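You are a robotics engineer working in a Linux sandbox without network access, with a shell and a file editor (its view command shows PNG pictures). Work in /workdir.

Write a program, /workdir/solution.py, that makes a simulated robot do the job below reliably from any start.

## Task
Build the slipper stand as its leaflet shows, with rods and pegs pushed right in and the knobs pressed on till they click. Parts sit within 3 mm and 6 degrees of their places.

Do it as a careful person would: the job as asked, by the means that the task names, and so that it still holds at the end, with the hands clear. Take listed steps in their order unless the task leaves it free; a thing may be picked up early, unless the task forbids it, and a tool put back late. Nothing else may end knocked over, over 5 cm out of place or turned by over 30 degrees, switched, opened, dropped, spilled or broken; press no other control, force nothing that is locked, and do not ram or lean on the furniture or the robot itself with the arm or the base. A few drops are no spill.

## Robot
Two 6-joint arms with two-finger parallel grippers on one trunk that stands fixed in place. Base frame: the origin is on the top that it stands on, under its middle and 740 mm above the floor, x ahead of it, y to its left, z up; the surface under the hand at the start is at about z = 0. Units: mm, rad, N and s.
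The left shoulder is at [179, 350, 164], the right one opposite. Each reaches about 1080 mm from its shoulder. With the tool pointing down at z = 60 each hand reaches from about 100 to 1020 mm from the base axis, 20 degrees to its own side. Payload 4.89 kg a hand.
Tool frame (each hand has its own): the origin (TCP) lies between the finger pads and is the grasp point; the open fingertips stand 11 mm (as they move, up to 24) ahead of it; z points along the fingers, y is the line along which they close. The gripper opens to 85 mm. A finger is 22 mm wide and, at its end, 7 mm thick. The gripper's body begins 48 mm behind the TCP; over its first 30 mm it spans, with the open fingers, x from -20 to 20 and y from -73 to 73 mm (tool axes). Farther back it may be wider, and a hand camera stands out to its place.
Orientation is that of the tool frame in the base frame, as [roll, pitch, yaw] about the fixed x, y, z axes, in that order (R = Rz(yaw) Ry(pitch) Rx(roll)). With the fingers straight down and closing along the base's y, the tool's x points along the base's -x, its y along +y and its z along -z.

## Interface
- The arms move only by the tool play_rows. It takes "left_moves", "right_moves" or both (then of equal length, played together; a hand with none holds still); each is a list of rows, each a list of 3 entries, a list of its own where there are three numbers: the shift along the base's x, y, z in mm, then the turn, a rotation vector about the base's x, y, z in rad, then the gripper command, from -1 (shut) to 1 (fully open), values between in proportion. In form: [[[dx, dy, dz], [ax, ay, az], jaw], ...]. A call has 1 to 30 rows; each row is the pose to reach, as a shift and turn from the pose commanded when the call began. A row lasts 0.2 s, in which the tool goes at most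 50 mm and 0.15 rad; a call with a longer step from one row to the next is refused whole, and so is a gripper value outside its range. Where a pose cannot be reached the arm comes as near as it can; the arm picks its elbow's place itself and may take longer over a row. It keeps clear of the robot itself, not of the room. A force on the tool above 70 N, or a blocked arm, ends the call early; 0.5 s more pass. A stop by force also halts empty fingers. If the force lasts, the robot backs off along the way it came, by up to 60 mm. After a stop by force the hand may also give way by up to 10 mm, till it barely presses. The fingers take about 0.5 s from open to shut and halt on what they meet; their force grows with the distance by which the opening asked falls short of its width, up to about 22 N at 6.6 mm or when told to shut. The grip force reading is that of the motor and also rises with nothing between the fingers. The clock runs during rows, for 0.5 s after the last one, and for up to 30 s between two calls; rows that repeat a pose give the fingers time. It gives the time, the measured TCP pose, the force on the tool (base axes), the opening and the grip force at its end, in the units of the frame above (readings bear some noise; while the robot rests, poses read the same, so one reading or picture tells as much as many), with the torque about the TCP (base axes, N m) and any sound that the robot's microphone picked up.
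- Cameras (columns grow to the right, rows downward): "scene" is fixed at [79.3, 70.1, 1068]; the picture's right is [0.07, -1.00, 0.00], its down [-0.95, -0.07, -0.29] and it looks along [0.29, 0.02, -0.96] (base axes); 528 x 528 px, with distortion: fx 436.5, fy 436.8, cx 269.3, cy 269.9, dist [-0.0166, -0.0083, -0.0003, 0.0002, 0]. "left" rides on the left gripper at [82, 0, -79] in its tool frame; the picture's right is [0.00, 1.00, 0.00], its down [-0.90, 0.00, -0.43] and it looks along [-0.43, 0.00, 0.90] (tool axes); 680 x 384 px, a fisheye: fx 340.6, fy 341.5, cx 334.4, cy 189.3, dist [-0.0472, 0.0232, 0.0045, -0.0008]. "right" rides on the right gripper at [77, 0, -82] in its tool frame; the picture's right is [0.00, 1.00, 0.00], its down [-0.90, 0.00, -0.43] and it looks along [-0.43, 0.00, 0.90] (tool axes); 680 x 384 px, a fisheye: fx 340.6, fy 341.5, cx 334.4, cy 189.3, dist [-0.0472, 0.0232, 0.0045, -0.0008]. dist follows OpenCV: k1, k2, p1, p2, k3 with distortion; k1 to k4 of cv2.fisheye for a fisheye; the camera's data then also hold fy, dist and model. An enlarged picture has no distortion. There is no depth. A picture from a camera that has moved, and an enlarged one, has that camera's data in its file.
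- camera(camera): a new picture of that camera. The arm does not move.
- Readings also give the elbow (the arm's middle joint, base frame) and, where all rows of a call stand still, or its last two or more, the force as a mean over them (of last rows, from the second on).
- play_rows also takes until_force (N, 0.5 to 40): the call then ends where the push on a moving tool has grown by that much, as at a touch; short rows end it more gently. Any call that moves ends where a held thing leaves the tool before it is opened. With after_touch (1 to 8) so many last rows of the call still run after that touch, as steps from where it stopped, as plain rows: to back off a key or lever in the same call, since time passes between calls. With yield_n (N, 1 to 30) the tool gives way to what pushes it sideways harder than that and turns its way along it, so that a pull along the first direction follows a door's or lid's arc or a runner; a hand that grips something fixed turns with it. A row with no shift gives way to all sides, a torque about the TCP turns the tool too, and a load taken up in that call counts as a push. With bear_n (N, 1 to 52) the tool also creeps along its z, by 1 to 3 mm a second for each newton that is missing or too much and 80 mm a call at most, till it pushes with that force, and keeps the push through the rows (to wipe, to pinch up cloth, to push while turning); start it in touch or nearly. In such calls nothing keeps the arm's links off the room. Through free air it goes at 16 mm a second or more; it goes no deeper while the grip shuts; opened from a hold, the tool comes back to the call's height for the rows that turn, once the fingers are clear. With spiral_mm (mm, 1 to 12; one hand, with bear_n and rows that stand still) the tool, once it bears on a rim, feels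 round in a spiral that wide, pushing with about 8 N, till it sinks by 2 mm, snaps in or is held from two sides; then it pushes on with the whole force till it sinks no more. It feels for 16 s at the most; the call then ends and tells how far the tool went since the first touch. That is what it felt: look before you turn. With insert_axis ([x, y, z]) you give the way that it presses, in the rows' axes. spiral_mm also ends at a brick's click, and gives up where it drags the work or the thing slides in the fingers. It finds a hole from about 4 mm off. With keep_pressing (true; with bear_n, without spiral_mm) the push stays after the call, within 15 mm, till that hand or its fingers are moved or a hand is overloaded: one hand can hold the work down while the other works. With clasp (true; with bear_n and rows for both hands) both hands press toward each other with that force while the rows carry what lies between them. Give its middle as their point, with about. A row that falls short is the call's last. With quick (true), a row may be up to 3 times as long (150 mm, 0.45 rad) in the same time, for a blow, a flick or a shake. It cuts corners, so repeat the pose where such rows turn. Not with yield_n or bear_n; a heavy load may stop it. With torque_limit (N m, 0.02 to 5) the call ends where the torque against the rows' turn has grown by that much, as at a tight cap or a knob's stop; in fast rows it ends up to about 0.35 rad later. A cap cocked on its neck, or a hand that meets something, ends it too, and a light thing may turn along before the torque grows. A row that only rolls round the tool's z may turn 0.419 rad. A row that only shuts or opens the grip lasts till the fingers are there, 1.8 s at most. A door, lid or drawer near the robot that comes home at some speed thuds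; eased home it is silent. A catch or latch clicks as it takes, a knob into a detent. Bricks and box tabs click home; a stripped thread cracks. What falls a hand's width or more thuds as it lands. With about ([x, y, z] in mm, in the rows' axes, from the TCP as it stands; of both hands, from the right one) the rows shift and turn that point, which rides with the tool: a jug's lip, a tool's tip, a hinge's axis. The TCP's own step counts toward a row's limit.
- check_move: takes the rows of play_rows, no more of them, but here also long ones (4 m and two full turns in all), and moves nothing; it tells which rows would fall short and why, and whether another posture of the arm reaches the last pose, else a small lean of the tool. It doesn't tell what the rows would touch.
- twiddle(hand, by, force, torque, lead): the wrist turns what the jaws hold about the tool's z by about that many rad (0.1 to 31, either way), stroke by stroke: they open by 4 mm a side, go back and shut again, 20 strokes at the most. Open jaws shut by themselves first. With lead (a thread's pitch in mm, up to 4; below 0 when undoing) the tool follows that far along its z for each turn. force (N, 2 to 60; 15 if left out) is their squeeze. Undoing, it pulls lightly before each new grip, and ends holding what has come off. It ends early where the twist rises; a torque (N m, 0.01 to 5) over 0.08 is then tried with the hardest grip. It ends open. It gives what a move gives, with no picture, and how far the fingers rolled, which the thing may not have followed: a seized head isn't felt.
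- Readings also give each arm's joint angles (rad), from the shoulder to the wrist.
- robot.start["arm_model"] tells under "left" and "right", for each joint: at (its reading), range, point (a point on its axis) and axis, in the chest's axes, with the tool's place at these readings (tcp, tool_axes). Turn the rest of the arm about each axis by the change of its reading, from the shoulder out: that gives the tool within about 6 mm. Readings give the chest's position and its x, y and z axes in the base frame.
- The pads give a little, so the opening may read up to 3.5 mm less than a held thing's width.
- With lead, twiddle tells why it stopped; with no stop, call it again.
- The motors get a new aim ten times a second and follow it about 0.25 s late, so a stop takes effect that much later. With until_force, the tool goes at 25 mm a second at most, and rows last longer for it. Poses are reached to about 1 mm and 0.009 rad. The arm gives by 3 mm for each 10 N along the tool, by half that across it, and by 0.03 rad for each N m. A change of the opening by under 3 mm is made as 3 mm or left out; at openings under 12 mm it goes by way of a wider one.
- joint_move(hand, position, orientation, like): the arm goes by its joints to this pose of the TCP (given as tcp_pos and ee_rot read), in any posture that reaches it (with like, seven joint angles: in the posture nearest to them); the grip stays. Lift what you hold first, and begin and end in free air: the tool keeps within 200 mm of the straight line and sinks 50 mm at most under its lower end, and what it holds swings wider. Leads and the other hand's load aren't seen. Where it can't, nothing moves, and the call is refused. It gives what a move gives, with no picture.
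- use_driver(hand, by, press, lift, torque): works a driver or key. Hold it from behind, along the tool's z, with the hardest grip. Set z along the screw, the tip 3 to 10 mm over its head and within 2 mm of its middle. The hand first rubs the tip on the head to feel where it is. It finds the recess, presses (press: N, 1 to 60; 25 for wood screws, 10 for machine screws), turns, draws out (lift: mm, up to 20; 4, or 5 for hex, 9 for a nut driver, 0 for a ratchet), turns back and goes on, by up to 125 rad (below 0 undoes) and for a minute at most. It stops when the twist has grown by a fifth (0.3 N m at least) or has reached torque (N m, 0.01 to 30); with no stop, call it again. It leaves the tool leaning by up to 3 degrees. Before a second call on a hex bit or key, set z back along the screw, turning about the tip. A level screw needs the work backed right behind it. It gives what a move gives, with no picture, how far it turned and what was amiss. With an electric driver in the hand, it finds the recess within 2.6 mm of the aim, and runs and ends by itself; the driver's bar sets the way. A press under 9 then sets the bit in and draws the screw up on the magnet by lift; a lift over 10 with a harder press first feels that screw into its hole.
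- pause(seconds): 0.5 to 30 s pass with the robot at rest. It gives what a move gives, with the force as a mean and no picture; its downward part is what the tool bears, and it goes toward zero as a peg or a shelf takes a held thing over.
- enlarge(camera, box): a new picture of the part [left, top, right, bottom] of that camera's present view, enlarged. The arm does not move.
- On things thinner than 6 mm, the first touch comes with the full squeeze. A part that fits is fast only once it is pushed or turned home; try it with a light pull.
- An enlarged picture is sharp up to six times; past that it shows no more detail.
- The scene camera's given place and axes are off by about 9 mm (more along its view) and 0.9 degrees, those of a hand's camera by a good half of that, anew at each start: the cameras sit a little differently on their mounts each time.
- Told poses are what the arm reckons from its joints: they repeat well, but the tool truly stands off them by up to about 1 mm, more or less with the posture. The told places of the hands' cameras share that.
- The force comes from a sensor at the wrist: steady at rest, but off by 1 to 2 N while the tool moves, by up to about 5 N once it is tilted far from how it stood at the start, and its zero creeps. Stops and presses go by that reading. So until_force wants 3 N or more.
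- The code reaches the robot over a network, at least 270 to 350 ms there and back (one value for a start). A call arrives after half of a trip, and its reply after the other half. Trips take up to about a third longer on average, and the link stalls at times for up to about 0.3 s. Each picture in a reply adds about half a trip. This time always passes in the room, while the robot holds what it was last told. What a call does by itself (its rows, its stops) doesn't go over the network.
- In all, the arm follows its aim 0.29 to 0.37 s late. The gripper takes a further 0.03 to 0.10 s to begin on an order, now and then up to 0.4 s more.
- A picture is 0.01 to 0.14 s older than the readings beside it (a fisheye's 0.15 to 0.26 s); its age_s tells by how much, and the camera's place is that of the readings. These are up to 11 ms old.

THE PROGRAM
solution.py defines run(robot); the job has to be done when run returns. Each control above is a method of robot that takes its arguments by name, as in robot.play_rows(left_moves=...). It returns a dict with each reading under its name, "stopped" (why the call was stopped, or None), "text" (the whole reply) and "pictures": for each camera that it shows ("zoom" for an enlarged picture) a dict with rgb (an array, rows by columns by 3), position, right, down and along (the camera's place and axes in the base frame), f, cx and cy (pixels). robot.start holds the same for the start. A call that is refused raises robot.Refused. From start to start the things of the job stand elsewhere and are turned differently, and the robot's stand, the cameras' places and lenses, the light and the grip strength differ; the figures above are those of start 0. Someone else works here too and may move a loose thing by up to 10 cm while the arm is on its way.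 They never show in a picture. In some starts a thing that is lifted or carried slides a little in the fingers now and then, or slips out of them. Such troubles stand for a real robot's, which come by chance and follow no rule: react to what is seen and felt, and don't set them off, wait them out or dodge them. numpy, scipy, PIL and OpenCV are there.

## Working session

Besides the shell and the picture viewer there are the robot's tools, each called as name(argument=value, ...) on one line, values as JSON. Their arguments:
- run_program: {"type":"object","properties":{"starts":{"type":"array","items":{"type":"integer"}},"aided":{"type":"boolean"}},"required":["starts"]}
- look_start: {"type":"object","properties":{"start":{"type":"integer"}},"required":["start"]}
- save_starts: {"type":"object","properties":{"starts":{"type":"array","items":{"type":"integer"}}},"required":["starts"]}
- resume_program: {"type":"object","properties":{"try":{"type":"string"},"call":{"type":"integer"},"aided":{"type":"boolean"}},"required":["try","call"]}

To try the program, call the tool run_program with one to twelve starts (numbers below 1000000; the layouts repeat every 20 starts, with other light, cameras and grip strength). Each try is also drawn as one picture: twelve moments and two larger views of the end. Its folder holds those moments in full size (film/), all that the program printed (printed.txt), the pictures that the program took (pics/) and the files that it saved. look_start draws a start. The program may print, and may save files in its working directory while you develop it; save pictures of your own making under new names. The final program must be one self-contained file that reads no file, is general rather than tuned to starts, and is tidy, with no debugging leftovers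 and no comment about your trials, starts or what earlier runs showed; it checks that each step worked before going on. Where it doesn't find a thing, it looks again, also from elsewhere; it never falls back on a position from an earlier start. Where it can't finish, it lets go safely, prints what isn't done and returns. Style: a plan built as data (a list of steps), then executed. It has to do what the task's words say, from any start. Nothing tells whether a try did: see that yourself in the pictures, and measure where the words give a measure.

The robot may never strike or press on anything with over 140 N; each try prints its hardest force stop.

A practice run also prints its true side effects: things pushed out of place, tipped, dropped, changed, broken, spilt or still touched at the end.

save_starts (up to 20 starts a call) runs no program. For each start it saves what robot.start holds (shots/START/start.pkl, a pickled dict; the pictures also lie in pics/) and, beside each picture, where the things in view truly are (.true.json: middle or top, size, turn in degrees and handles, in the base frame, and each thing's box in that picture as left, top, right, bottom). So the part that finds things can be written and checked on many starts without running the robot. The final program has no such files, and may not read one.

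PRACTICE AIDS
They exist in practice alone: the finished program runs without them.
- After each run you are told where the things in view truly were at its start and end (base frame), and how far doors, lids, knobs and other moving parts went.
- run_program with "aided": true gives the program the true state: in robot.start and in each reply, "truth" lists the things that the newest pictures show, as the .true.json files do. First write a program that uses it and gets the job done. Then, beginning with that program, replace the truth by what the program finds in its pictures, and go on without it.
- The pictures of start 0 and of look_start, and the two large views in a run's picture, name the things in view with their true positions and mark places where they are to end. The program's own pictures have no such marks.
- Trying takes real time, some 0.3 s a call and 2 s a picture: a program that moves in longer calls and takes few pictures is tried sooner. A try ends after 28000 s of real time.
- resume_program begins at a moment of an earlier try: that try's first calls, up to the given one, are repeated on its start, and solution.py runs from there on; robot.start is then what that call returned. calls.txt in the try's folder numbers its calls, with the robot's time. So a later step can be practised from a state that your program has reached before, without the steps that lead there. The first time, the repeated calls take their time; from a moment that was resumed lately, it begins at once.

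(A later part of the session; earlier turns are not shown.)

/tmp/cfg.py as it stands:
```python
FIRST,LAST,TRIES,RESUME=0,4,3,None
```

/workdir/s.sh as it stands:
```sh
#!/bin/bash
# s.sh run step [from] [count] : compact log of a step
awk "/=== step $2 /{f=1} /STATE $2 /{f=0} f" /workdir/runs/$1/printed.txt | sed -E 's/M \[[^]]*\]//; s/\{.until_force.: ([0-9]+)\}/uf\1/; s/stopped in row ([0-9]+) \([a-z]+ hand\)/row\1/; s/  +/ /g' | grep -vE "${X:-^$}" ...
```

```bash
cd /workdir && sed -n 420,910p src/f_job.py; cat src/g_run.py
```

```text
        if not hand.holds:
            raise Trouble(f"the {kind.name} is not in the hand")
        if grip[2, 2] > -0.995:
            hand.move(hand.goal @ frame(z=-80))

    def put_down(self, hand, goal, height=230.0):
        """Set the held part down where the tool's frame `goal` has it resting, and let go."""
        self.travel(hand, shifted(goal, 35 * UP), height)
        hand.feel(-40 * UP, 4, 4)
        pose, hand.load = hand.pose @ hand.load, None
        self.left_at = [pose[:2, 3]]
        hand.set_opening(hand.width + 15)
        hand.move(hand.goal @ frame(z=-40))
        return pose

    def bore_shows(self, hand, pose):
        """Whether the knob's end at -x is the open one."""
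        hand.move(vantage(pose[:3, 3], 190, heading(pose), -15, -5))
        view = hand.snap(box_of(KNOB, pose))
        face, _ = fit(KNOB, pose, [view], (1.5, 1.5, 0.3, 0.3, 0.3, 1.5))
        rings = [apply(face, Shape().ring(-12.5, 0, 0, radius).points[None]) for radius in (2.5, 6.7)]
        middle, round_it = (np.median(view.sample(view.tones, view.project(ring))) for ring in rings)
        log("bore", middle, round_it)
        return middle < 0.85 * round_it

    def relay(self, hand, kind, pose):
        """Lay a round part where the fingers get well round it: a knob on its tray's floor, others before the stand."""
        self.take(hand, kind, pose, self.grip_for(hand, kind, pose, RELAY_HOLDS[kind.name]))
        if kind.shape is KNOB:
            tray = self.trays[hand.side]
            place = min((tray @ frame(60, 25, TRAY_FLOOR + kind.lying, yaw) for yaw in (0, 180)),
                        key=lambda T: abs(wrap(tool_yaw(hand.placing(T, True)) - tool_yaw(hand.goal))))
            height = 80 if norm((pose - tray)[:2, 3]) < 170 else 230
        else:
            place, height = self.stand @ frame(-45 * hand.sign, -125, kind.lying, 90 + 90 * hand.sign), 230
        pose = self.put_down(hand, hand.placing(place, True), height)
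        pose = frame(*pose[:2, 3], place[2, 3], heading(place))
        pose = self.locate(hand, kind, pose, pose[:3, 3] + 300 * UP)
        if pose is None:
            raise Trouble(f"the {kind.name} is not where it was put")
        return pose

    def fetch(self, hand, kind):
        """Find a part and take it as it is to be held for mounting."""
        pose, holds = self.find(hand, kind, self.places(hand)), [HOLDS[kind.name]]
        if pose is None:
            raise Trouble(f"no {kind.name} is to be seen")
        awkward = kind.shape is KNOB or (kind.round and len(self.failed_grips) > 1)
        choice = None if awkward else self.grip_for(hand, kind, pose, holds)
        if choice is None and kind.round:
            pose = self.relay(hand, kind, pose)
            if kind.shape is KNOB:
                pose = level(pose) @ frame(yaw=180 * self.bore_shows(hand, level(pose)))
            choice = self.grip_for(hand, kind, pose, holds)
        self.take(hand, kind, pose, choice)

    def sight_load(self, hand, kind, also=np.zeros((0, 3))):
        """Look at the part in the hand and bring its place there up to date."""
        view = self.snap(hand, np.vstack([box_of(kind.shape, hand.pose @ hand.load), also]))
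        pose, share = follow(kind.shape, hand.pose @ hand.load, [view], (3, 0.5, 3, 0.3, 3, 0.5))
        if share < 0.5:
            guesses = [hand.pose @ frame(pitch=turn) @ hand.load for turn in range(-18, 19, 6)]
            pose, share = best_fit(kind.shape, guesses, [view], (5, 0.5, 5, 0.3, 3, 0.5))
        if share < 0.4 or not hand.holds:
            raise Trouble(f"the {kind.name} is not in the hand as it was")
        hand.load = inv(hand.pose) @ pose
        log("load", pp(hand.load), round(share, 2))
        view.blockers.append((kind.shape, pose))
        return view

    # ------------------------------------------------------------ lining a part up

    def gap(self, hand, step):
        """How far the held part's tip still has to go."""
        return (apply(step.seat, step.tip) - apply(inv(self.site) @ hand.pose @ hand.load, step.tip)) @ step.way

    def before(self, hand, step, distance):
        """The tool's frame that has the held part lined up this far before its seat."""
        return hand.placing(self.site @ shifted(step.seat, -distance * np.array(step.way)), KINDS[step.kind].round)

    def witness(self, hand, step, gate):
        """The other hand's camera measures the rod against the hole that it enters next, from two sides."""
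        other, views = self.other(hand), []
        hole = apply(step.seat, step.tip) - gate * np.array(step.way)
        board = self.stand @ frame(np.copysign(BOARD_X, hole[0]), 0, BASE_TOP)
        for lean in (27, -27):
            goal = self.stand @ frame(*hole, roll=lean + 0.1 * hole[1]) @ vantage((10, 0, 0), 200, 180, 10, 3)
            self.travel(other, goal, 240 if norm(goal[:2, 3] - other.goal[:2, 3]) < 130 else 300)
            view = self.snap(other, apply(self.stand, square(hole + (35, 0, 0), 75)))
            view.blockers = view.blockers[:1] + [(ROD, hand.pose @ hand.load)]
            seen, share = follow(BOARD, board, [view], (2, 2, 1, 1, 1.5, 0.5))
            if share < 0.5:
                raise Moved("the side board is not where it was")
            there = apply(self.stand, hole)
            log("board off", apply(inv(self.stand) @ seen @ inv(board), there) - hole, round(share, 2))
            view.pose = shifted(view.pose, there - apply(seen @ inv(board), there))
            view.blockers[1:] = [(BOARD, self.stand @ frame(x, 0, BASE_TOP)) for x in (-BOARD_X, BOARD_X)]
            views.append(view)
        pose, share = fit(ROD, hand.pose @ hand.load, views, (1.5, 1.5, 2.5, 0.03, 1.2, 0.5))
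        if share < 0.5:
            raise Trouble("the rod is not to be seen")
        log("witness", apply(inv(self.stand) @ pose, step.tip), "own", apply(inv(self.stand) @ hand.pose @ hand.load, step.tip), round(share, 2))
        hand.load = inv(hand.pose) @ pose

    def look(self, hand, step, gate):
        """Measure the held part and, where it shows, what the part goes into."""
        kind = KINDS[step.kind]
        if step.kind == "rod":
            self.sight_load(hand, kind)
            self.witness(hand, step, gate)
        elif step.kind == "knob":
            rod = self.stand @ frame(0, *step.seat[1:3, 3])
            view = self.sight_load(hand, kind, box_of(ROD_STUB, rod))
            view.blockers = []
            seen, share = fit(ROD_STUB, rod, [view], (0.3, 0.8, 0.1, 0.03, 0.03, 0.03))
            log("stub", (inv(rod) @ seen)[:3, 3], share)
            if share > 0.7 and norm((seen - rod)[:3, 3]) < 3:
                self.site = shifted(self.stand, (seen - rod)[:3, 3])
        elif step.kind == "sign":
            rail = self.site @ frame(z=RAIL_Z)
            view = self.sight_load(hand, kind, box_of(RAIL, rail))
            rail, share = follow(RAIL, rail, [view], (2, 1, 0.3, 0.1, 0.1, 0.5))
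            if share < 0.5:
                raise Moved("the cross rail is not where it was")
            self.site = frame(*rail[:2, 3], 0, heading(rail))
        elif step.kind in ("cross rail", "peg"):
            self.sight_load(hand, kind)
        else:
            self.sight_stand(hand, 2, self.sight_load(hand, kind, box_of(BASE, self.stand)))

    def line_up(self, hand, step, gate, aside):
        """Bring the part's tip, truly aligned, to just before an opening."""
        tip, way = np.array(step.tip), self.stand[:3, :3] @ step.way
        self.look(hand, step, gate)
        for _ in range(3):
            hand.turn_to(self.before(hand, step, gate + 9), apply(hand.load, tip), way)
            self.look(hand, step, gate)
            if norm(untwist(inv(self.before(hand, step, gate)) @ hand.pose)[3:]) < 0.03:
                break
        for distance in (5.5, 2):
            if hand.home_in(shifted(self.before(hand, step, gate + distance), aside), apply(hand.load, tip)):
                break
        log("lined", pp(inv(self.site) @ hand.pose @ hand.load), apply(inv(self.site) @ hand.pose @ hand.load, tip))

    def swing(self, hand, step, gate):
        """Swing a rod about the hole that it is in, till its tip points at the other one."""
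        way = self.stand[:3, :3] @ step.way
        for _ in range(3):
            self.witness(hand, step, gate)
            rod, gap = hand.pose @ hand.load, self.gap(hand, step)
            miss = apply(self.stand @ step.seat, step.tip) - gap * way - apply(rod, step.tip)
            log("miss", miss)
            if norm(miss) < 1.3:
                break
            arm = step.gates[0] - 6 - gap
            pivot = np.array(step.tip) + (arm, 0, 0)
            about = frame(*apply(rod, pivot))
            hand.turn_to(about @ twist(np.r_[0, 0, 0, np.cross(way, miss) / arm]) @ inv(about) @ hand.goal,
                         apply(hand.load, pivot), way)

    def advance(self, hand, step, gap):
        """Push the part on until it is this far from its seat, giving way to what presses on it from the side."""
        way = self.stand[:3, :3] @ step.way
        for _ in range(4):
            hand.feel(way * (self.gap(hand, step) - (gap or -3)), 5, 6)
            log("part", pp(inv(self.site) @ hand.pose @ hand.load), round(self.gap(hand, step), 1))
            if self.gap(hand, step) < gap + 2.5:
                return True
            if step.way[2]:
                break
            hand.rest()
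            aside = np.cross(way, np.cross(hand.force - hand.idle, way))
            log("aside", aside)
            if norm(aside) < 1.5:
                break
            hand.move(shifted(hand.goal, unit(aside)))
        return False

    def withdraw(self, hand, step, gap):
        hand.feel(self.stand[:3, :3] @ step.way * min(0, self.gap(hand, step) - gap), 15, 6)

    def enter(self, hand, step, end):
        """Put the part's tip through its first opening. What stops on the rim feels round, or is lined up anew."""
        gate = step.gates[0]
        least_known = self.stand[:3, 0] if step.way[2] else UP
        for aside in (0, 1.5, -1.5):
            self.line_up(hand, step, gate, aside * least_known)
            if self.advance(hand, step, end):
                return
            if step.kind != "rod":
                hand.play([hand.goal] * 5, bear_n=10, spiral_mm=3, insert_axis=(self.stand[:3, :3] @ step.way).tolist())
                log("spiral", pp(inv(self.site) @ hand.pose @ hand.load), round(self.gap(hand, step), 1))
                if self.gap(hand, step) < end + 2.5:
                    return
            self.withdraw(hand, step, gate + 12)
            hand.settle()
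        raise Trouble(f"the {step.kind} does not go in")

    def cross(self, hand, step):
        """Push a rod on, across the stand and into the far board."""
        gate, other = step.gates[1], self.other(hand)
        other.move(shifted(other.goal, self.stand[:3, :3] @ step.way * (step.gates[0] - gate)))
        if not self.advance(hand, step, gate + 10):
            raise Trouble("the rod is stuck")
        for _ in range(3):
            self.swing(hand, step, gate)
            if self.advance(hand, step, step.short):
                return
            self.withdraw(hand, step, gate + 10)
        raise Trouble("the rod does not go into the far board")

    # ------------------------------------------------------------ pressing

    def prop(self, hand, point, way, run, force=4):
        """Bring the side of the shut fingers to a point of the stand, along `way`."""
        way = np.array(way, float)
        goal = self.stand @ tool(*point - 11 * way + UP * (fingertip(0) - 7), 180 * (way[0] < 0))
        start = shifted(goal, -run * self.stand[:3, :3] @ way)
        hand.opening = 0
        self.travel(hand, shifted(start, 25 * UP), 200)
        if hand.feel(-25 * UP, 5, 5):
            raise Trouble("something is in the fingers' way")
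        hand.feel(goal[:3, 3] - hand.goal[:3, 3], force, 3)
        hand.aim_known = False
        log("prop", pp(inv(self.stand) @ hand.pose))

    def leave(self, hand, way):
        back = shifted(hand.goal, -10 * self.stand[:3, :3] @ way)
        hand.move(back, shifted(back, 70 * UP))

    def play_both(self, goals):
        reply = self.robot.play_rows(**{f"{hand.side}_moves": hand.rows([T] * 3) for hand, T in goals.items()})
        for hand, T in goals.items():
            hand.read(reply)
            hand.aim = hand.told if reply["stopped"] else hand.to_told(T)

    def squeeze(self, end, force):
        """The right hand holds its fingers at `end` while the left closes in, until a snap or that force."""
        way = self.stand[:3, 0]
        idle = (self.right.force - self.left.force) @ way / 2
        for _ in range(14):
            back = np.clip(end + 11 - apply(inv(self.stand), self.right.pose[:3, 3])[0], -2, 2)
            self.play_both({self.left: shifted(self.left.goal, 1.2 * way),
                            self.right: shifted(self.right.goal, back * way)})
            push = (self.right.force - self.left.force) @ way / 2 - min(idle, 0)
            log("sq", round(back, 1), round(push, 1), round(apply(inv(self.stand), self.left.pose[:3, 3])[0], 1), self.left.snapped)
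            if self.left.snapped or push > force:
                break
        self.play_both({hand: hand.pose for hand in self.hands.values()})
        return push

    # ------------------------------------------------------------ checking

    def inspect(self, hand, steps, limit=2.5):
        """Look at the stand. Returns those of the steps whose part is not in its seat, with how far it is off."""
        self.park(self.other(hand))
        hand.opening = FULL_OPEN
        amiss = dict.fromkeys(steps, np.inf)
        for aside in (0, 35 * hand.sign, -20 * hand.sign):
            self.travel(hand, vantage(apply(self.stand, (0, 0, 70)), 330, heading(self.stand) + 90 - aside, -8), 260)
            view = self.snap(hand, apply(self.stand, list(itertools.product((-125, 125), (-80, 80), (0, 170)))))
            self.sight_stand(hand, 3, view)
            amiss = {step: min(off, self.offset(view, step, self.cast[hand.side])) for step, off in amiss.items()}
            amiss = {step: off for step, off in amiss.items() if off >= limit}
            if not amiss:
                break
        return amiss

    def offset(self, view, step, cast):
        """How far a part is from its seat."""
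        seat, kind = self.stand @ step.seat, KINDS[step.kind]
        every = view.blockers
        view.blockers = [(shape, T) for shape, T in every if not np.allclose(T, seat, atol=8)]
        spread = (0.5, 0.5, 1, 0.3, 2, 0.3) if kind.shape is BOARD else (3, 1, 1, 0.3, 0.5, 0.5)
        pose, share = follow(kind.shape, seat, [view], spread)
        there = share > 0.38 and coloured(kind, view, pose, cast)
        view.blockers = every
        middle = kind.shape.corners.mean(0)
        log("is", step.title, pp(inv(seat) @ pose), round(share, 2), there)
        return norm(apply(pose, middle) - apply(seat, middle)) if there else np.inf

    # ------------------------------------------------------------ the steps

    def bring(self, step):
        """Have the step's part in the hand, before its first opening."""
        hand = self.hands[step.side]
        if hand.load is None:
            self.park(self.other(hand))
            self.fetch(hand, KINDS[step.kind])
        self.site = self.stand
        self.travel(hand, self.before(hand, step, step.gates[0] + 30), 230)
        hand.rest()
        hand.idle = hand.force
        return hand

    def release(self, hand, step):
        hand.load, self.left_at = None, []
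        hand.set_opening(HOLDS[step.kind].opening)
        hand.move(shifted(hand.goal, 60 * UP))
        if step not in self.mounted:
            self.mounted.append(step)

    def confirm(self, hand, step, limit=6.0):
        """Check the step's part. If it has come to lie beside its seat, it is to be fetched from there."""
        off = self.inspect(hand, [step], limit).get(step)
        if off is None:
            return
        if step.way[2] or off > 20:
            stray = self.find(hand, KINDS[step.kind], [self.stand[:2, 3]])
            if stray is not None and abs(apply(inv(self.bay), stray[:3, 3])[0]) < 180 and (
                    norm((stray - self.stand @ step.seat)[:3, 3]) > 3):
                self.mounted.remove(step)
                self.left_at = [stray[:2, 3]]
        raise Trouble(f"the {step.kind} is not in its seat")

    def lower(self, step):
        """A part that goes in from above."""
        if step not in self.mounted:
            hand = self.bring(step)
            self.enter(hand, step, 0)
            self.release(hand, step)
        self.confirm(self.hands[step.side], step)

    def push_in(self, hand, step, force):
        """Push a rod or a peg the rest of the way with the shut fingers."""
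        end = KINDS[step.kind].shape.corners[:, 0].max() + 1.5
        self.prop(hand, apply(step.seat, (end, 0, 0)), step.way, 28, force)
        self.leave(hand, step.way)

    def thread(self, step):
        """A rod, held by its head, goes through both boards while the other hand's camera watches."""
        hand = self.hands[step.side]
        if step not in self.mounted:
            self.bring(step)
            self.enter(hand, step, step.gates[0] - 20)
            self.cross(hand, step)
            self.release(hand, step)
            self.park(self.other(hand))
        self.push_in(hand, step, 4)
        self.confirm(hand, step)

    def lock(self, step):
        """A peg goes in while the other hand backs the frame, at the rail's far end or at the peg that is there."""
        hand, back = self.hands[step.side], np.negative(step.way)
        pegged = any(s.kind == "peg" and s is not step for s in self.mounted)
        end, z = (PEG_END, PEG_Z) if pegged else (100, RAIL_Z + 10)
        if step not in self.mounted:
            self.bring(step)
        self.prop(self.other(hand), np.array([end * step.way[0], 0, z]), back, 16)
        if step not in self.mounted:
            self.enter(hand, step, step.short)
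            self.release(hand, step)
        self.push_in(hand, step, 10)
        self.leave(self.other(hand), back)
        self.confirm(hand, step)

    def press_on(self, step):
        """A knob: the right hand backs the rod's head while the left presses the knob on till it snaps."""
        head = np.array([ROD_END, step.seat[1, 3], ROD_Z])
        if step not in self.mounted:
            hand = self.bring(step)
            hand.snapped = False
            self.prop(self.right, head, LEFT, 14)
            self.enter(hand, step, 4)
            self.squeeze(ROD_END, 22)
            self.release(hand, step)
        elif not self.left.snapped:
            self.prop(self.right, head, LEFT, 14)
        if not self.left.snapped:
            self.prop(self.left, apply(step.seat, (-14.5, 0, 0)), RIGHT, 14)
            self.squeeze(ROD_END, 40)
            self.leave(self.left, RIGHT)
        self.leave(self.right, LEFT)
        if not self.left.snapped:
            raise Trouble("the knob did not snap on")
        self.confirm(self.left, step, 8)

    def straighten(self, step):
        """Stand the side boards upright by pinching each tenon where it belongs."""
        hand, boards = self.hands[step.side], [s for s in self.mounted if s.kind == "side board"]
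        self.inspect(hand, [])
        for board in boards:
            grip = self.stand @ board.seat @ tool(0, 0, 124 + fingertip(12), 90)
            hand.opening = 44
            self.travel(hand, shifted(grip, 35 * UP), 230)
            if hand.feel(-35 * UP, 5, 5):
                raise Trouble("something is in the fingers' way")
            hand.set_opening(0)
            hand.set_opening(30)
            hand.move(shifted(hand.goal, 45 * UP))
        if self.inspect(hand, boards, 1.8):
            raise Trouble("a side board leans")

    def push_pegs(self, step):
        """Both hands push the pegs right in, which also stands the frame upright."""
        self.left.snapped = False
        for hand, way in ((self.right, LEFT), (self.left, RIGHT)):
            self.prop(hand, np.array([-way[0] * PEG_END, 0, PEG_Z]), way, 12)
        push = self.squeeze(PEG_END, 7)
        self.leave(self.left, RIGHT)
        self.leave(self.right, LEFT)
        if push < 5 or self.inspect(self.right, [s for s in self.mounted if s.kind == "peg"]):
            raise Trouble("a peg is not right in")

    def review(self, step):
        """Measure every part. A frame that leans is stood up again."""
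        if self.inspect(self.right, self.mounted, 2.0):
            self.push_pegs(step)
            amiss = self.inspect(self.right, self.mounted, 3.0)
            if amiss:
                raise Trouble("not in its seat: " + ", ".join(s.title for s in amiss))
        self.park(self.right)

    # ------------------------------------------------------------ when a step fails

    def clear(self, step):
        """Get both hands clear of the work. A part that is still held stays in the hand."""
        for hand in self.hands.values():
            hand.rest()
            if hand.load is not None and not hand.holds:
                hand.load = None
                self.left_at = [hand.pose[:2, 3]]
        hand = self.hands[step.side]
        if hand.load is not None and norm((hand.pose @ hand.load - self.stand @ step.seat)[:3, 3]) < step.gates[0] + 25:
            self.withdraw(hand, step, step.gates[0] + 30)
        for hand in self.hands.values():
            if hand.pose[2, 3] < 180:
                if hand.load is None:
                    hand.set_opening(min(FULL_OPEN, hand.width + 8))
                hand.feel(-50 * hand.goal[:3, 2], 15, 6)
                hand.feel(UP * (230 - hand.pose[2, 3]), 15, 6)

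    def recover(self, step, trouble, keep):
        """After a failure: hands clear, a held part kept for another try or else put back, the stand found again."""
        self.clear(step)
        for hand in self.hands.values():
            if hand.load is None:
                self.park(hand)
        hand = self.hands[step.side]
        if hand.load is not None and not (keep and hand.hold is HOLDS[step.kind]):
            self.put_down(hand, hand.taken_at)
        if step is not PLAN[0] and (isinstance(trouble, Moved) or not keep):
            watcher = hand if hand.load is None else self.other(hand)
            self.find_stand(watcher)
            self.park(watcher)

    def let_go(self):
        """Lower what is still held until it rests, open the fingers and rise."""
        for hand in self.hands.values():
            if hand.load is not None:
                hand.feel(-hand.pose[2, 3] * UP, 4, 4)
                hand.set_opening(min(FULL_OPEN, hand.width + 15))
                hand.feel(80 * UP, 15, 6)

    def perform(self, step):
        """Do a step, in a few attempts if need be. Returns whether it was done."""
        for keep in (True, False) * 3:
            log("=== step", PLAN.index(step), step.title)
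            try:
                step.action(self, step)
                return True
            except (Trouble, self.robot.Refused) as trouble:
                print(f"{step.title}: {trouble}")
                log("TROUBLE", trouble)
                try:
                    self.recover(step, trouble, keep)
                except (Trouble, self.robot.Refused) as further:
                    print(f"{step.title}: {further}")
                    log("TROUBLE in recovery", further)
        return False


PLAN = [
    Step("base, label to the front", Job.place_base),
    Step("heel plate", Job.lower, "heel plate", "left", frame(z=RECESS_FLOOR), gates=(6,)),
    Step("right side board", Job.lower, "side board", "left", frame(BOARD_X, 0, BASE_TOP), DOWN, (16,), 0, (0, 0, -16)),
    Step("left side board", Job.lower, "side board", "left", frame(-BOARD_X, 0, BASE_TOP), DOWN, (16,), 0, (0, 0, -16)),
    Step("back rod", Job.thread, "rod", "right", frame(2, ROD_Y, ROD_Z), LEFT, (188, 26), 10, (-103, 0, 0)),
    Step("front rod", Job.thread, "rod", "right", frame(2, -ROD_Y, ROD_Z), LEFT, (188, 26), 10, (-103, 0, 0)),
    Step("back knob", Job.press_on, "knob", "left", frame(-99.5, ROD_Y, KNOB_Z), RIGHT, (16,), 0, (12.5, 0, 0)),
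    Step("front knob", Job.press_on, "knob", "left", frame(-99.5, -ROD_Y, KNOB_Z), RIGHT, (16,), 0, (12.5, 0, 0)),
    Step("side boards upright", Job.straighten),
    Step("cross rail", Job.lower, "cross rail", "right", frame(z=RAIL_Z), gates=(33,)),
    Step("right peg", Job.lock, "peg", "right", frame(90, 0, PEG_Z), LEFT, (27,), 16.5, (-30, 0, 0)),
    Step("left peg", Job.lock, "peg", "left", frame(-90, 0, PEG_Z, 180), RIGHT, (27,), 16.5, (-30, 0, 0)),
    Step("pegs right in", Job.push_pegs),
    Step("sign", Job.lower, "sign", "right", frame(z=RAIL_Z + 5), gates=(9,)),
    Step("last check", Job.review),
]


def run(robot):
    job = Job(robot)
    for number, step in enumerate(PLAN):
        if not job.perform(step):
            job.let_go()
            print("Not done: " + "; ".join(left.title for left in PLAN[number:]))
            return
    print("The slipper stand is built.")
```

```bash
cd /workdir && ls runs | tail -30; grep -E '^NO|^drag|^basegrip|^slid|^pivot' runs/048_start117/printed.txt | cut -c1-260 | head -60; cat x9.py; cat mk.sh final.sh
```

```text
042_start79
042_start81
042_start85
042_start94
042_start98
043_start74
044_start69
044_start74
044_start94
045_start14
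046_start22
046_start51
046_start62
046_start68
046_start74
046_start94
047_start102
047_start109
047_start112
047_start113
047_start114
047_start115
047_start116
047_start117
047_start118
047_start119
047_start134
047_start154
048_start114
048_start117
pivot [358.09  -2.35] 27.05 -97.28007346681342
basegrip 7 7 (96.3 0.0 42.7|y-90.0 p0.0 r180.0)
drag rows 8 wrist 61 67
slid (355.7 -1.1 0.0|y11.6 p0.0 r0.0) for (358.1 -2.4 0.0|y11.8 p0.0 r0.0) held (96.0 -1.0 41.9|y-90.0 p0.3 r179.4)
drag rows 3 wrist 67 50
slid (356.5 -12.9 0.0|y-1.0 p0.0 r0.0) for (358.1 -2.4 0.0|y-7.7 p0.0 r0.0) held (96.6 -1.5 41.9|y-96.6 p0.3 r179.4)
drag rows 4 wrist 50 27
slid (351.4 -20.2 0.0|y-14.8 p0.0 r0.0) for (358.1 -2.4 0.0|y-27.1 p0.0 r0.0) held (96.0 -3.2 41.9|y-109.0 p0.3 r179.4)
drag rows 4 wrist 27 -4
slid (356.3 -3.1 0.0|y-45.8 p0.0 r0.0) for (358.1 -2.4 0.0|y-46.6 p0.0 r0.0) held (96.6 -2.7 41.9|y-109.8 p0.3 r179.4)
drag rows 3 wrist -4 -24
slid (360.1 -1.3 0.0|y-67.0 p0.0 r0.0) for (358.1 -2.4 0.0|y-66.0 p0.0 r0.0) held (96.9 -3.4 41.9|y-108.8 p0.3 r179.4)
drag rows 3 wrist -24 -43
slid (356.0 -2.2 0.0|y-84.7 p0.0 r0.0) for (358.1 -2.4 0.0|y-85.5 p0.0 r0.0) held (97.2 -2.7 41.9|y-109.7 p0.3 r179.4)
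drag rows 4 wrist -43 -42
slid (403.2 0.8 0.0|y-87.2 p0.0 r0.0) for (403.0 1.2 0.0|y-85.5 p0.0 r0.0) held (96.5 -3.1 42.0|y-106.7 p-0.1 r179.4)
_r=Hand.reaches
def reaches(self,*goals):
    path=[self.goal]
    for g in goals: path+=self.line(path[-1],g,400)
    t=self.robot.check_move(**{f"{self.side}_moves": self.rows(path[1:][::-1][::len(path)//30+1][::-1])})["text"]
    ok="every row is in reach" in t
    if not ok: print('NO',len(path),pp(goals[0]),pp(goals[-1]),t.replace('\n',' ')[:260])
    return ok
Hand.reaches=reaches
_d=Job.drag
def drag(self,hand,goal):
    print('drag rows',len(hand.line(hand.goal,goal,12)),'wrist',round(hand.wrist_turn(hand.goal)),round(hand.wrist_turn(goal)))
    return _d(self,hand,goal)
Job.drag=drag
def run(robot):
    import traceback
    job=Job(Spy(robot)) if not RESUME else load_state(Spy(robot),RESUME)
    try:
        for i,step in enumerate(PLAN):
            if i<FIRST or i>LAST: continue
            if not job.perform(step): OUT.append('GAVE UP'); break
            save_state(job,str(i))
    except Exception: print(traceback.format_exc()[-900:]); OUT.append('CRASH')
    print(' '*1600); print(OUT)
#!/bin/bash
# mk.sh first last tries [resume-run-folder]
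cd /workdir
R=None; [ -n "$4" ] && R="'/workdir/runs/$4/state_$(($1-1)).pkl'"
echo "FIRST,LAST,TRIES,RESUME=$1,$2,$3,$R" > /tmp/cfg.py
./build.sh src/[f-z]_*.py dbg.py /tmp/cfg.py ${X:-x2.py}
#!/bin/bash
cd /workdir; cat src/[a-z]_*.py | grep -vE '^\s*log\(' > solution.py; python -m py_compile solution.py; python -m pyflakes solution.py 2>/dev/null; grep -nE '\blog\(|pp\(' solution.py | grep -v 'np\.log'; wc -l solution.py
```

```bash
cd /workdir && ls runs/047_start117; cat runs/047_start117/printed.txt | head; head -90 runs/047_start117/calls.txt | cut -c1-260
```

```text
calls.txt
film
film.png
pics
printed.txt
solution.py
base, label to the front: the base is not where it was
The slipper stand is built.
1 2.8 s play_rows
2 4.7 s play_rows
3 6.2 s play_rows
4 6.5 s enlarge
5 11.1 s play_rows
6 12.9 s play_rows
7 13.3 s enlarge
8 17.9 s play_rows
9 20.6 s play_rows
10 20.9 s enlarge
11 26.1 s play_rows
12 26.4 s enlarge
13 28.8 s play_rows
14 29.1 s enlarge
15 33.0 s play_rows
16 33.3 s enlarge
17 37.0 s play_rows
18 37.4 s enlarge
19 39.8 s play_rows
20 40.1 s enlarge
21 45.7 s play_rows
22 47.2 s play_rows
23 47.6 s enlarge
24 48.3 s check_move
25 48.6 s check_move
26 48.9 s check_move
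27 49.3 s check_move
28 49.6 s check_move
29 49.9 s check_move
30 50.2 s check_move
31 50.6 s check_move
32 52.2 s play_rows
33 52.5 s enlarge
34 54.2 s play_rows
35 54.6 s enlarge
36 55.9 s play_rows
37 57.6 s play_rows
38 59.3 s play_rows
39 63.6 s play_rows
40 64.8 s joint_move
41 65.1 s enlarge
42 67.7 s play_rows
43 68.0 s enlarge
44 70.6 s play_rows
45 70.9 s enlarge
46 76.4 s play_rows
47 78.1 s play_rows
48 79.3 s joint_move
49 80.9 s play_rows
50 82.0 s joint_move
51 87.0 s play_rows
52 88.1 s joint_move
53 88.4 s enlarge
54 93.9 s play_rows
55 98.8 s play_rows
56 99.2 s enlarge
57 103.3 s play_rows
58 104.5 s joint_move
59 109.1 s play_rows
60 110.2 s joint_move
61 113.8 s play_rows
62 114.9 s joint_move
63 115.3 s enlarge
64 120.5 s play_rows
65 125.5 s play_rows
66 125.8 s enlarge
67 131.1 s play_rows
68 135.5 s play_rows
69 137.0 s joint_move
70 138.9 s play_rows
71 140.0 s joint_move
72 140.3 s enlarge
73 145.7 s play_rows
74 150.6 s play_rows
75 152.3 s play_rows
76 154.4 s play_rows
77 155.8 s play_rows
78 160.8 s play_rows
79 162.3 s play_rows
80 162.6 s enlarge
81 164.2 s pause
82 165.5 s pause
83 168.7 s play_rows
84 171.2 s play_rows
85 171.5 s enlarge
86 176.6 s play_rows
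87 177.0 s enlarge
88 179.4 s play_rows
89 179.8 s enlarge
90 183.6 s play_rows
```

```bash
cd /workdir && head -80 runs/048_start117/calls.txt | cut -c1-200; head -40 runs/048_start117/printed.txt | cut -c1-200
```

```text
1 2.8 s play_rows
2 4.6 s play_rows
3 6.2 s play_rows
4 6.5 s enlarge
5 10.6 s play_rows
6 12.5 s play_rows
7 12.9 s enlarge
8 16.8 s play_rows
9 19.5 s play_rows
10 19.8 s enlarge
11 24.6 s play_rows
12 24.9 s enlarge
13 27.2 s play_rows
14 27.6 s enlarge
15 31.2 s play_rows
16 31.6 s enlarge
17 35.3 s play_rows
18 35.6 s enlarge
19 37.9 s play_rows
20 38.2 s enlarge
21 43.8 s play_rows
22 45.3 s play_rows
23 45.6 s enlarge
24 46.3 s check_move
25 51.2 s play_rows
26 53.1 s play_rows
27 53.4 s enlarge
28 55.1 s play_rows
29 55.5 s enlarge
30 56.8 s play_rows
31 58.5 s play_rows
32 60.2 s play_rows
33 61.9 s play_rows
34 63.0 s joint_move
35 67.0 s play_rows
36 68.2 s joint_move
37 68.5 s enlarge
38 71.1 s play_rows
39 71.4 s enlarge
40 74.0 s play_rows
41 74.3 s enlarge
42 76.9 s play_rows
43 77.3 s enlarge
44 79.8 s play_rows
45 80.1 s enlarge
46 82.7 s play_rows
47 83.0 s enlarge
48 86.1 s play_rows
49 87.2 s joint_move
50 87.6 s enlarge
51 89.4 s play_rows
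52 91.1 s play_rows
53 92.5 s play_rows
54 94.2 s play_rows
55 94.5 s enlarge
56 96.0 s play_rows
57 96.3 s enlarge
58 99.6 s play_rows
59 102.9 s play_rows
60 104.2 s play_rows
61 104.6 s enlarge
62 106.8 s play_rows
63 107.2 s enlarge
64 110.9 s play_rows
65 111.2 s enlarge
66 114.9 s play_rows
67 115.2 s enlarge
68 117.6 s play_rows
69 117.9 s enlarge
70 122.6 s play_rows
71 123.0 s enlarge
72 125.9 s play_rows
73 126.2 s enlarge
74 128.5 s play_rows
75 128.8 s enlarge
76 129.5 s check_move
77 134.4 s play_rows
78 134.7 s enlarge
79 136.0 s play_rows
80 138.1 s play_rows
=== step 0 base, label to the front
   #1 l n10  [379.5, 379.0, 329.7] F [-0.4, -0.3, 0.2] M [0.04, -0.06, -0.01] w 85.3 
   #2 r n4  [379.4, -380.5, 329.9] F [1.2, -0.1, -0.8] M [0.03, 0.14, 0.02] w 85.3 
   #3 l n3  [418.8, 369.5, 422.0] F [-0.1, -0.1, -0.4] M [-0.02, 0.02, -0.04] w 85.3 
   #5 l n3  [380.3, 329.2, 330.7] F [-0.1, 0.1, 0.2] M [-0.03, 0.01, 0.0] w 85.3 
   #6 r n4  [418.2, -259.8, 422.4] F [0.8, -0.2, 0.2] M [0.03, 0.13, -0.01] w 85.3 
   #8 r n3  [380.1, -330.7, 330.1] F [0.5, 0.4, -0.7] M [-0.04, 0.09, 0.02] w 85.3 
   #9 r n8  [396.1, -5.6, 422.3] F [0.6, 0.4, 0.4] M [-0.03, 0.09, 0.03] w 85.3 
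   #11 r n13  [351.5, -8.1, 232.3] F [0.7, 0.8, -0.1] M [-0.1, 0.1, 0.03] w 85.3 
   fit001 BASE (266.2 -2.6 6.9|y12.1 p0.4 r0.1) 1.00
   fit002 BASE (266.1 -2.6 6.9|y12.0 p0.4 r0.1) 0.99
   #13 r n4  [211.4, -8.4, 231.8] F [0.7, 0.0, -0.4] M [0.02, 0.13, 0.04] w 85.3 
   fit003 BASE (265.9 -2.1 5.3|y12.0 p0.7 r0.1) 0.98
   fit004 BASE (265.9 -2.1 5.3|y12.0 p0.6 r0.1) 0.98
   #15 r n11  [268.8, -11.1, 232.5] F [0.0, 0.9, -0.7] M [-0.15, 0.01, 0.01] w 85.3 
   fit005 BASE (272.1 -8.3 5.7|y12.0 p0.3 r-0.4) 1.00
   fit006 BASE (272.1 -8.3 5.7|y12.0 p0.3 r-0.4) 1.00
   #17 r n11  [212.0, -14.7, 231.7] F [1.1, -0.1, -0.7] M [0.02, 0.16, 0.0] w 85.3 
   fit007 BASE (278.6 -2.9 6.3|y11.9 p-0.5 r-0.4) 0.99
   fit008 BASE (278.6 -2.8 6.1|y11.9 p-0.6 r-0.3) 1.00
   #19 r n4  [352.0, -14.2, 231.9] F [0.7, 0.6, -1.1] M [-0.08, 0.1, 0.01] w 85.3 
   fit009 BASE (278.5 -3.2 4.5|y12.0 p-0.3 r-0.8) 0.95
   fit010 BASE (278.5 -3.1 4.4|y12.1 p-0.2 r-0.7) 0.95
cal right [ 3.19 -3.16  5.08] [-0.18  0.49  0.43  0.22  0.01] [272.32  -1.27  11.78] 0.12156924677419256
   #21 r n20  [269.9, 57.5, 217.4] F [1.9, -0.3, -0.8] M [0.04, 0.25, -0.04] w 85.3 
   #22 r n3  [256.9, 68.9, 215.2] F [1.7, -0.3, -0.4] M [0.05, 0.24, -0.04] w 85.3 
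label -0.032464743
pivot [358.09  -2.35] 27.05 -97.28007346681342
basegrip 7 7 (96.3 0.0 42.7|y-90.0 p0.0 r180.0)
   #25 r n20  [344.5, 27.5, 180.8] F [0.4, 0.7, -0.8] M [-0.09, 0.05, 0.02] w 22.1 
   #26 r n5  [366.7, 18.0, 172.0] F [0.4, 0.3, 0.0] M [-0.05, 0.05, 0.04] w 22.1 
   fit011 BASE~ (272.4 -1.4 0.2|y11.9 p0.0 r-0.0) 0.96
   #28 r n3  [366.7, 17.4, 56.4] F [0.7, -0.3, -0.3] M [0.07, 0.11, 0.02] w 22.1 
   fit012 BASE~ (272.8 -2.2 0.2|y12.0 p0.0 r0.0) 0.91
   #30 r n1  [366.8, 17.0, 52.7] F [0.7, 0.8, -0.4] M [-0.11, 0.12, 0.01] w 22.1 
   #31 r n4 {'until_force': 6} [366.7, 16.8, 43.0] F [0.7, 0.7, -0.4] M [-0.11, 0.11, 0.03] w 22.1 
   #32 r n3  [366.8, 16.8, 43.2] F [0.8, 0.6, 1.0] M [-0.19, 0.15, -0.13] w 17.6 
drag rows 8 wrist 61 67
   #33 r n8 {'until_force': 25} [374.1, 17.7, 42.7] F [6.3, 0.0, -0.9] M [0.06, 0.02, 0.08] w 17.6 stopped in row 2 (right hand): TOUCH
settle False [-0.   -0.13 -0.02]
```

```bash
cd /workdir && ls runs/047_start117/pics | head -40; python - <<'E'
import json,glob
import numpy as np
for f in sorted(glob.glob('runs/047_start117/pics/*.json'))[:22]:
    d=json.load(open(f))
    print(f[-20:], {k:(np.round(v,2).tolist() if k in('position','along','right') else None) for k,v in d.items() if k in('position','along','right')})
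E
```

```text
000_left.json
000_left.png
000_right.json
000_right.png
000_scene.json
000_scene.png
005_zoom.json
005_zoom.png
009_zoom.json
009_zoom.png
013_zoom.json
013_zoom.png
016_zoom.json
016_zoom.png
018_zoom.json
018_zoom.png
021_zoom.json
021_zoom.png
023_zoom.json
023_zoom.png
026_zoom.json
026_zoom.png
030_zoom.json
030_zoom.png
041_zoom.json
041_zoom.png
043_zoom.json
043_zoom.png
051_zoom.json
051_zoom.png
053_zoom.json
053_zoom.png
056_zoom.json
056_zoom.png
067_zoom.json
067_zoom.png
071_zoom.json
071_zoom.png
081_zoom.json
081_zoom.png
7/pics/000_left.json {'position': [472.6, 108.6, 365.4], 'right': [0.0, 1.0, -0.0], 'along': [0.43, -0.0, -0.9]}
/pics/000_right.json {'position': [414.3, -404.1, 387.9], 'right': [0.0, 1.0, -0.0], 'along': [0.43, -0.0, -0.9]}
/pics/000_scene.json {'position': [-90.7, 4.0, 833.2], 'right': [0.06, -1.0, 0.0], 'along': [0.46, 0.03, -0.89]}
7/pics/005_zoom.json {'position': [362.7, 369.3, 518.9], 'right': [0.0, 1.0, -0.0], 'along': [0.2, -0.0, -0.98]}
7/pics/009_zoom.json {'position': [363.8, -259.7, 519.6], 'right': [-0.0, 1.0, -0.0], 'along': [0.2, -0.0, -0.98]}
7/pics/013_zoom.json {'position': [341.7, -3.9, 519.8], 'right': [0.0, 1.0, -0.0], 'along': [0.2, -0.01, -0.98]}
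7/pics/016_zoom.json {'position': [345.1, 69.7, 312.9], 'right': [1.0, 0.08, -0.0], 'along': [0.03, -0.43, -0.9]}
7/pics/018_zoom.json {'position': [205.9, 69.5, 312.8], 'right': [1.0, 0.08, -0.0], 'along': [0.03, -0.43, -0.9]}
7/pics/021_zoom.json {'position': [192.3, -11.0, 313.1], 'right': [-0.0, 1.0, -0.0], 'along': [0.43, 0.0, -0.9]}
7/pics/023_zoom.json {'position': [205.7, -91.0, 313.2], 'right': [-1.0, 0.09, 0.0], 'along': [0.03, 0.43, -0.9]}
7/pics/026_zoom.json {'position': [345.4, -90.7, 313.5], 'right': [-1.0, 0.09, 0.0], 'along': [0.03, 0.43, -0.9]}
7/pics/030_zoom.json {'position': [237.9, 162.5, 273.1], 'right': [0.98, 0.21, -0.0], 'along': [0.13, -0.64, -0.76]}
7/pics/041_zoom.json {'position': [351.0, 93.4, 254.1], 'right': [0.98, 0.2, -0.0], 'along': [0.08, -0.42, -0.9]}
7/pics/043_zoom.json {'position': [351.6, 94.3, 137.6], 'right': [0.98, 0.2, -0.0], 'along': [0.08, -0.42, -0.9]}
7/pics/051_zoom.json {'position': [434.4, 92.4, 123.1], 'right': [0.98, 0.2, -0.01], 'along': [0.08, -0.43, -0.9]}
7/pics/053_zoom.json {'position': [463.8, 60.8, 123.2], 'right': [0.99, -0.12, -0.01], 'along': [-0.06, -0.43, -0.9]}
7/pics/056_zoom.json {'position': [485.8, 17.2, 122.7], 'right': [0.84, -0.54, -0.01], 'along': [-0.24, -0.36, -0.9]}
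7/pics/067_zoom.json {'position': [497.2, -46.5, 124.5], 'right': [0.34, -0.94, -0.0], 'along': [-0.4, -0.14, -0.9]}
7/pics/071_zoom.json {'position': [452.9, -12.6, 124.7], 'right': [0.89, -0.45, -0.01], 'along': [-0.21, -0.38, -0.9]}
7/pics/081_zoom.json {'position': [491.9, -52.4, 126.3], 'right': [0.34, -0.94, -0.01], 'along': [-0.4, -0.14, -0.91]}
7/pics/085_zoom.json {'position': [454.0, -11.9, 126.3], 'right': [0.89, -0.46, -0.01], 'along': [-0.2, -0.37, -0.91]}
7/pics/093_zoom.json {'position': [485.9, -42.2, 130.7], 'right': [0.4, -0.91, 0.0], 'along': [-0.38, -0.17, -0.91]}
```

```bash
cd /workdir && cat runs/047_start114/printed.txt; ls runs/047_start114/pics/*.png | wc -l; X='fit|found|STATE' W=170 ./s.sh 048_start114 4 | head -90
```

```text
back rod: the fingers do not get round the rod
back rod: the fingers do not get round the rod
back rod: the fingers do not get round the rod
back rod: the fingers do not get round the rod
back rod: the fingers do not get round the rod
back rod: the fingers did not close on the rod alone
Not done: back rod; front rod; back knob; front knob; side boards upright; cross rail; right peg; left peg; pegs right in; sign; last check
83
=== step 4 back rod
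 #163 l n10 [379.7, 329.3, 330.4] F [-0.4, -0.5, -0.6] w 85.2 
 #164 r n3 [339.1, -311.8, 422.3] F [0.6, -0.1, -0.8] w 84.7 
 #166 r n5 [249.6, -316.4, 242.6] F [0.4, -0.7, -0.3] w 84.7 
 #168 r n6 [298.8, -260.5, 211.4] F [0.7, -0.6, -1.3] w 84.7 
NO 16 (174.2 -413.5 185.0|y-90.0 p0.0 r-180.0) (174.2 -413.5 80.0|y-90.0 p0.0 r-180.0) right hand would fall short: row 10, 11, 12, 13, 14, 15 (row 10: the arm would meet
NO 16 (151.5 -413.5 183.5|y-90.0 p0.0 r-172.0) (172.4 -413.5 79.9|y-90.0 p0.0 r-172.0) right hand would fall short: row 9, 10, 11, 12, 13, 14, 15 (row 9: the arm would me
NO 16 (196.9 -413.5 183.5|y-90.0 p0.0 r172.0) (176.0 -413.5 79.9|y-90.0 p0.0 r172.0) right hand would fall short: row 11, 12, 13, 14, 15 (row 11: the arm would meet the r
NO 16 (134.7 -413.5 180.2|y-90.0 p0.0 r-166.0) (171.0 -413.5 79.7|y-90.0 p0.0 r-166.0) right hand would fall short: row 9, 10, 11, 12, 13, 14, 15 (row 9: the arm would me
NO 16 (213.7 -413.5 180.2|y-90.0 p0.0 r166.0) (177.4 -413.5 79.7|y-90.0 p0.0 r166.0) right hand would fall short: row 14, 15 (row 14: the arm would meet the robot's body;
NO 16 (118.4 -413.5 175.2|y-90.0 p0.0 r-160.0) (169.7 -413.5 79.3|y-90.0 p0.0 r-160.0) right hand would fall short: row 8, 9, 10, 11, 12, 13, 14, 15 (row 8: the arm would
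NO 16 (230.0 -413.5 175.2|y-90.0 p0.0 r160.0) (178.7 -413.5 79.3|y-90.0 p0.0 r160.0) right hand would fall short: row 14, 15 (row 14: the arm would meet the robot's body;
NO 17 (97.6 -413.5 165.9|y-90.0 p0.0 r-152.0) (168.0 -413.5 78.5|y-90.0 p0.0 r-152.0) right hand would fall short: row 9, 10, 11, 12, 13, 14, 15, 16 (row 9: the arm would
NO 17 (250.8 -413.5 165.9|y-90.0 p0.0 r152.0) (180.4 -413.5 78.5|y-90.0 p0.0 r152.0) right hand would fall short: row 15, 16 (row 15: the arm would meet the robot's body;
NO 18 (78.3 -413.5 153.9|y-90.0 p0.0 r-144.0) (166.5 -413.5 77.5|y-90.0 p0.0 r-144.0) right hand would fall short: row 9, 10, 11, 12, 13, 14, 15, 16, 17 (row 9: the arm w
NO 18 (270.1 -413.5 153.9|y-90.0 p-0.0 r144.0) (181.9 -413.5 77.5|y-90.0 p-0.0 r144.0) right hand would fall short: row 16, 17 (row 16: the arm would meet the robot's bod
NO 16 (175.3 -340.6 189.2|y-90.0 p0.0 r-180.0) (175.3 -340.6 84.2|y-90.0 p0.0 r-180.0) right hand would fall short: row 11, 12, 13, 14, 15 (row 11: the arm would meet the
NO 22 (175.3 -340.6 189.2|y90.0 p0.0 r180.0) (175.3 -340.6 84.2|y90.0 p0.0 r180.0) right hand would fall short: row 13, 14, 15, 16, 17, 18, 19, 20, 21 (row 13: the arm wo
NO 16 (175.9 -306.3 189.2|y-90.0 p0.0 r-180.0) (175.9 -306.3 84.2|y-90.0 p0.0 r-180.0) right hand would fall short: row 12, 13, 14, 15 (row 12: the arm would meet the rob
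NO 22 (175.9 -306.3 189.2|y90.0 p0.0 r180.0) (175.9 -306.3 84.2|y90.0 p0.0 r180.0) right hand would fall short: row 13, 14, 15, 16, 17, 18, 19, 20, 21 (row 13: the arm wo
NO 16 (176.5 -273.8 189.2|y-90.0 p0.0 r-180.0) (176.5 -273.8 84.2|y-90.0 p0.0 r-180.0) right hand would fall short: row 13, 14, 15 (row 13: the arm would meet the robot's
NO 22 (176.5 -273.8 189.2|y90.0 p0.0 r180.0) (176.5 -273.8 84.2|y90.0 p0.0 r180.0) right hand would fall short: row 15, 16, 17, 18, 19, 20, 21 (row 15: the arm would meet
NO 16 (177.0 -234.2 189.2|y-90.0 p0.0 r-180.0) (177.0 -234.2 84.2|y-90.0 p0.0 r-180.0) right hand would fall short: row 14 (row 14: the arm would meet the robot's body; s
NO 22 (177.0 -234.2 189.2|y90.0 p0.0 r180.0) (177.0 -234.2 84.2|y90.0 p0.0 r180.0) right hand would fall short: row 20 (row 20: the arm would meet the robot's body; short
NO 16 (152.0 -340.6 187.6|y-90.0 p0.0 r-172.0) (172.9 -340.6 84.1|y-90.0 p0.0 r-172.0) right hand would fall short: row 10, 11, 12, 13, 14, 15 (row 10: the arm would meet
NO 22 (152.0 -340.6 187.6|y90.0 p0.0 r172.0) (172.9 -340.6 84.1|y90.0 p0.0 r172.0) right hand would fall short: row 11, 12, 13, 14, 15, 16, 17, 18, 19, 20, 21 (row 11: th
NO 16 (152.7 -306.4 187.6|y-90.0 p0.0 r-172.0) (173.6 -306.4 84.1|y-90.0 p0.0 r-172.0) right hand would fall short: row 11, 12, 13, 14, 15 (row 11: the arm would meet the
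NO 22 (152.7 -306.4 187.6|y90.0 p0.0 r172.0) (173.6 -306.4 84.1|y90.0 p0.0 r172.0) right hand would fall short: row 11, 12, 13, 14, 15, 16, 17, 18, 19, 20, 21 (row 11: th
NO 16 (153.2 -273.9 187.6|y-90.0 p0.0 r-172.0) (174.1 -273.9 84.1|y-90.0 p0.0 r-172.0) right hand would fall short: row 13, 14, 15 (row 13: the arm would meet the robot's
NO 22 (153.2 -273.9 187.6|y90.0 p0.0 r172.0) (174.1 -273.9 84.1|y90.0 p0.0 r172.0) right hand would fall short: row 12, 13, 14, 15, 16, 17, 18, 19, 20, 21 (row 12: the ar
NO 16 (153.8 -234.2 187.6|y-90.0 p0.0 r-172.0) (174.7 -234.3 84.1|y-90.0 p0.0 r-172.0) right hand would fall short: row 14 (row 14: the arm would meet the robot's body; s
NO 22 (153.8 -234.2 187.6|y90.0 p0.0 r172.0) (174.7 -234.3 84.1|y90.0 p0.0 r172.0) right hand would fall short: row 14, 15, 16, 17, 18, 19, 20, 21 (row 14: the arm would 
NO 16 (198.5 -340.5 187.6|y-90.0 p0.0 r172.0) (177.7 -340.5 84.1|y-90.0 p0.0 r172.0) right hand would fall short: row 12, 13, 14, 15 (row 12: the arm would meet the robot
NO 22 (198.5 -340.5 187.6|y90.0 p0.0 r-172.0) (177.7 -340.5 84.1|y90.0 p0.0 r-172.0) right hand would fall short: row 16, 17, 18, 19, 20, 21 (row 16: the arm would meet t
NO 16 (199.2 -306.3 187.6|y-90.0 p0.0 r172.0) (178.3 -306.3 84.1|y-90.0 p0.0 r172.0) right hand would fall short: row 13, 14, 15 (row 13: the arm would meet the robot's b
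NO 22 (199.2 -306.3 187.6|y90.0 p0.0 r-172.0) (178.3 -306.3 84.1|y90.0 p0.0 r-172.0) right hand would fall short: row 17, 18, 19, 20, 21 (row 17: the arm would meet the r
NO 16 (199.7 -273.8 187.6|y-90.0 p0.0 r172.0) (178.8 -273.8 84.1|y-90.0 p0.0 r172.0) right hand would fall short: row 14, 15 (row 14: the arm would meet the robot's body;
NO 22 (199.7 -273.8 187.6|y90.0 p0.0 r-172.0) (178.8 -273.8 84.1|y90.0 p0.0 r-172.0) right hand would fall short: row 20, 21 (row 20: the arm would meet the robot's body;
grip (-88.0 2.4 17.2|y-0.0 p0.0 r172.0) 227
 #204 r n16 [188.3, -228.8, 83.5] F [0.8, 0.2, 0.3] w 23.5 
```

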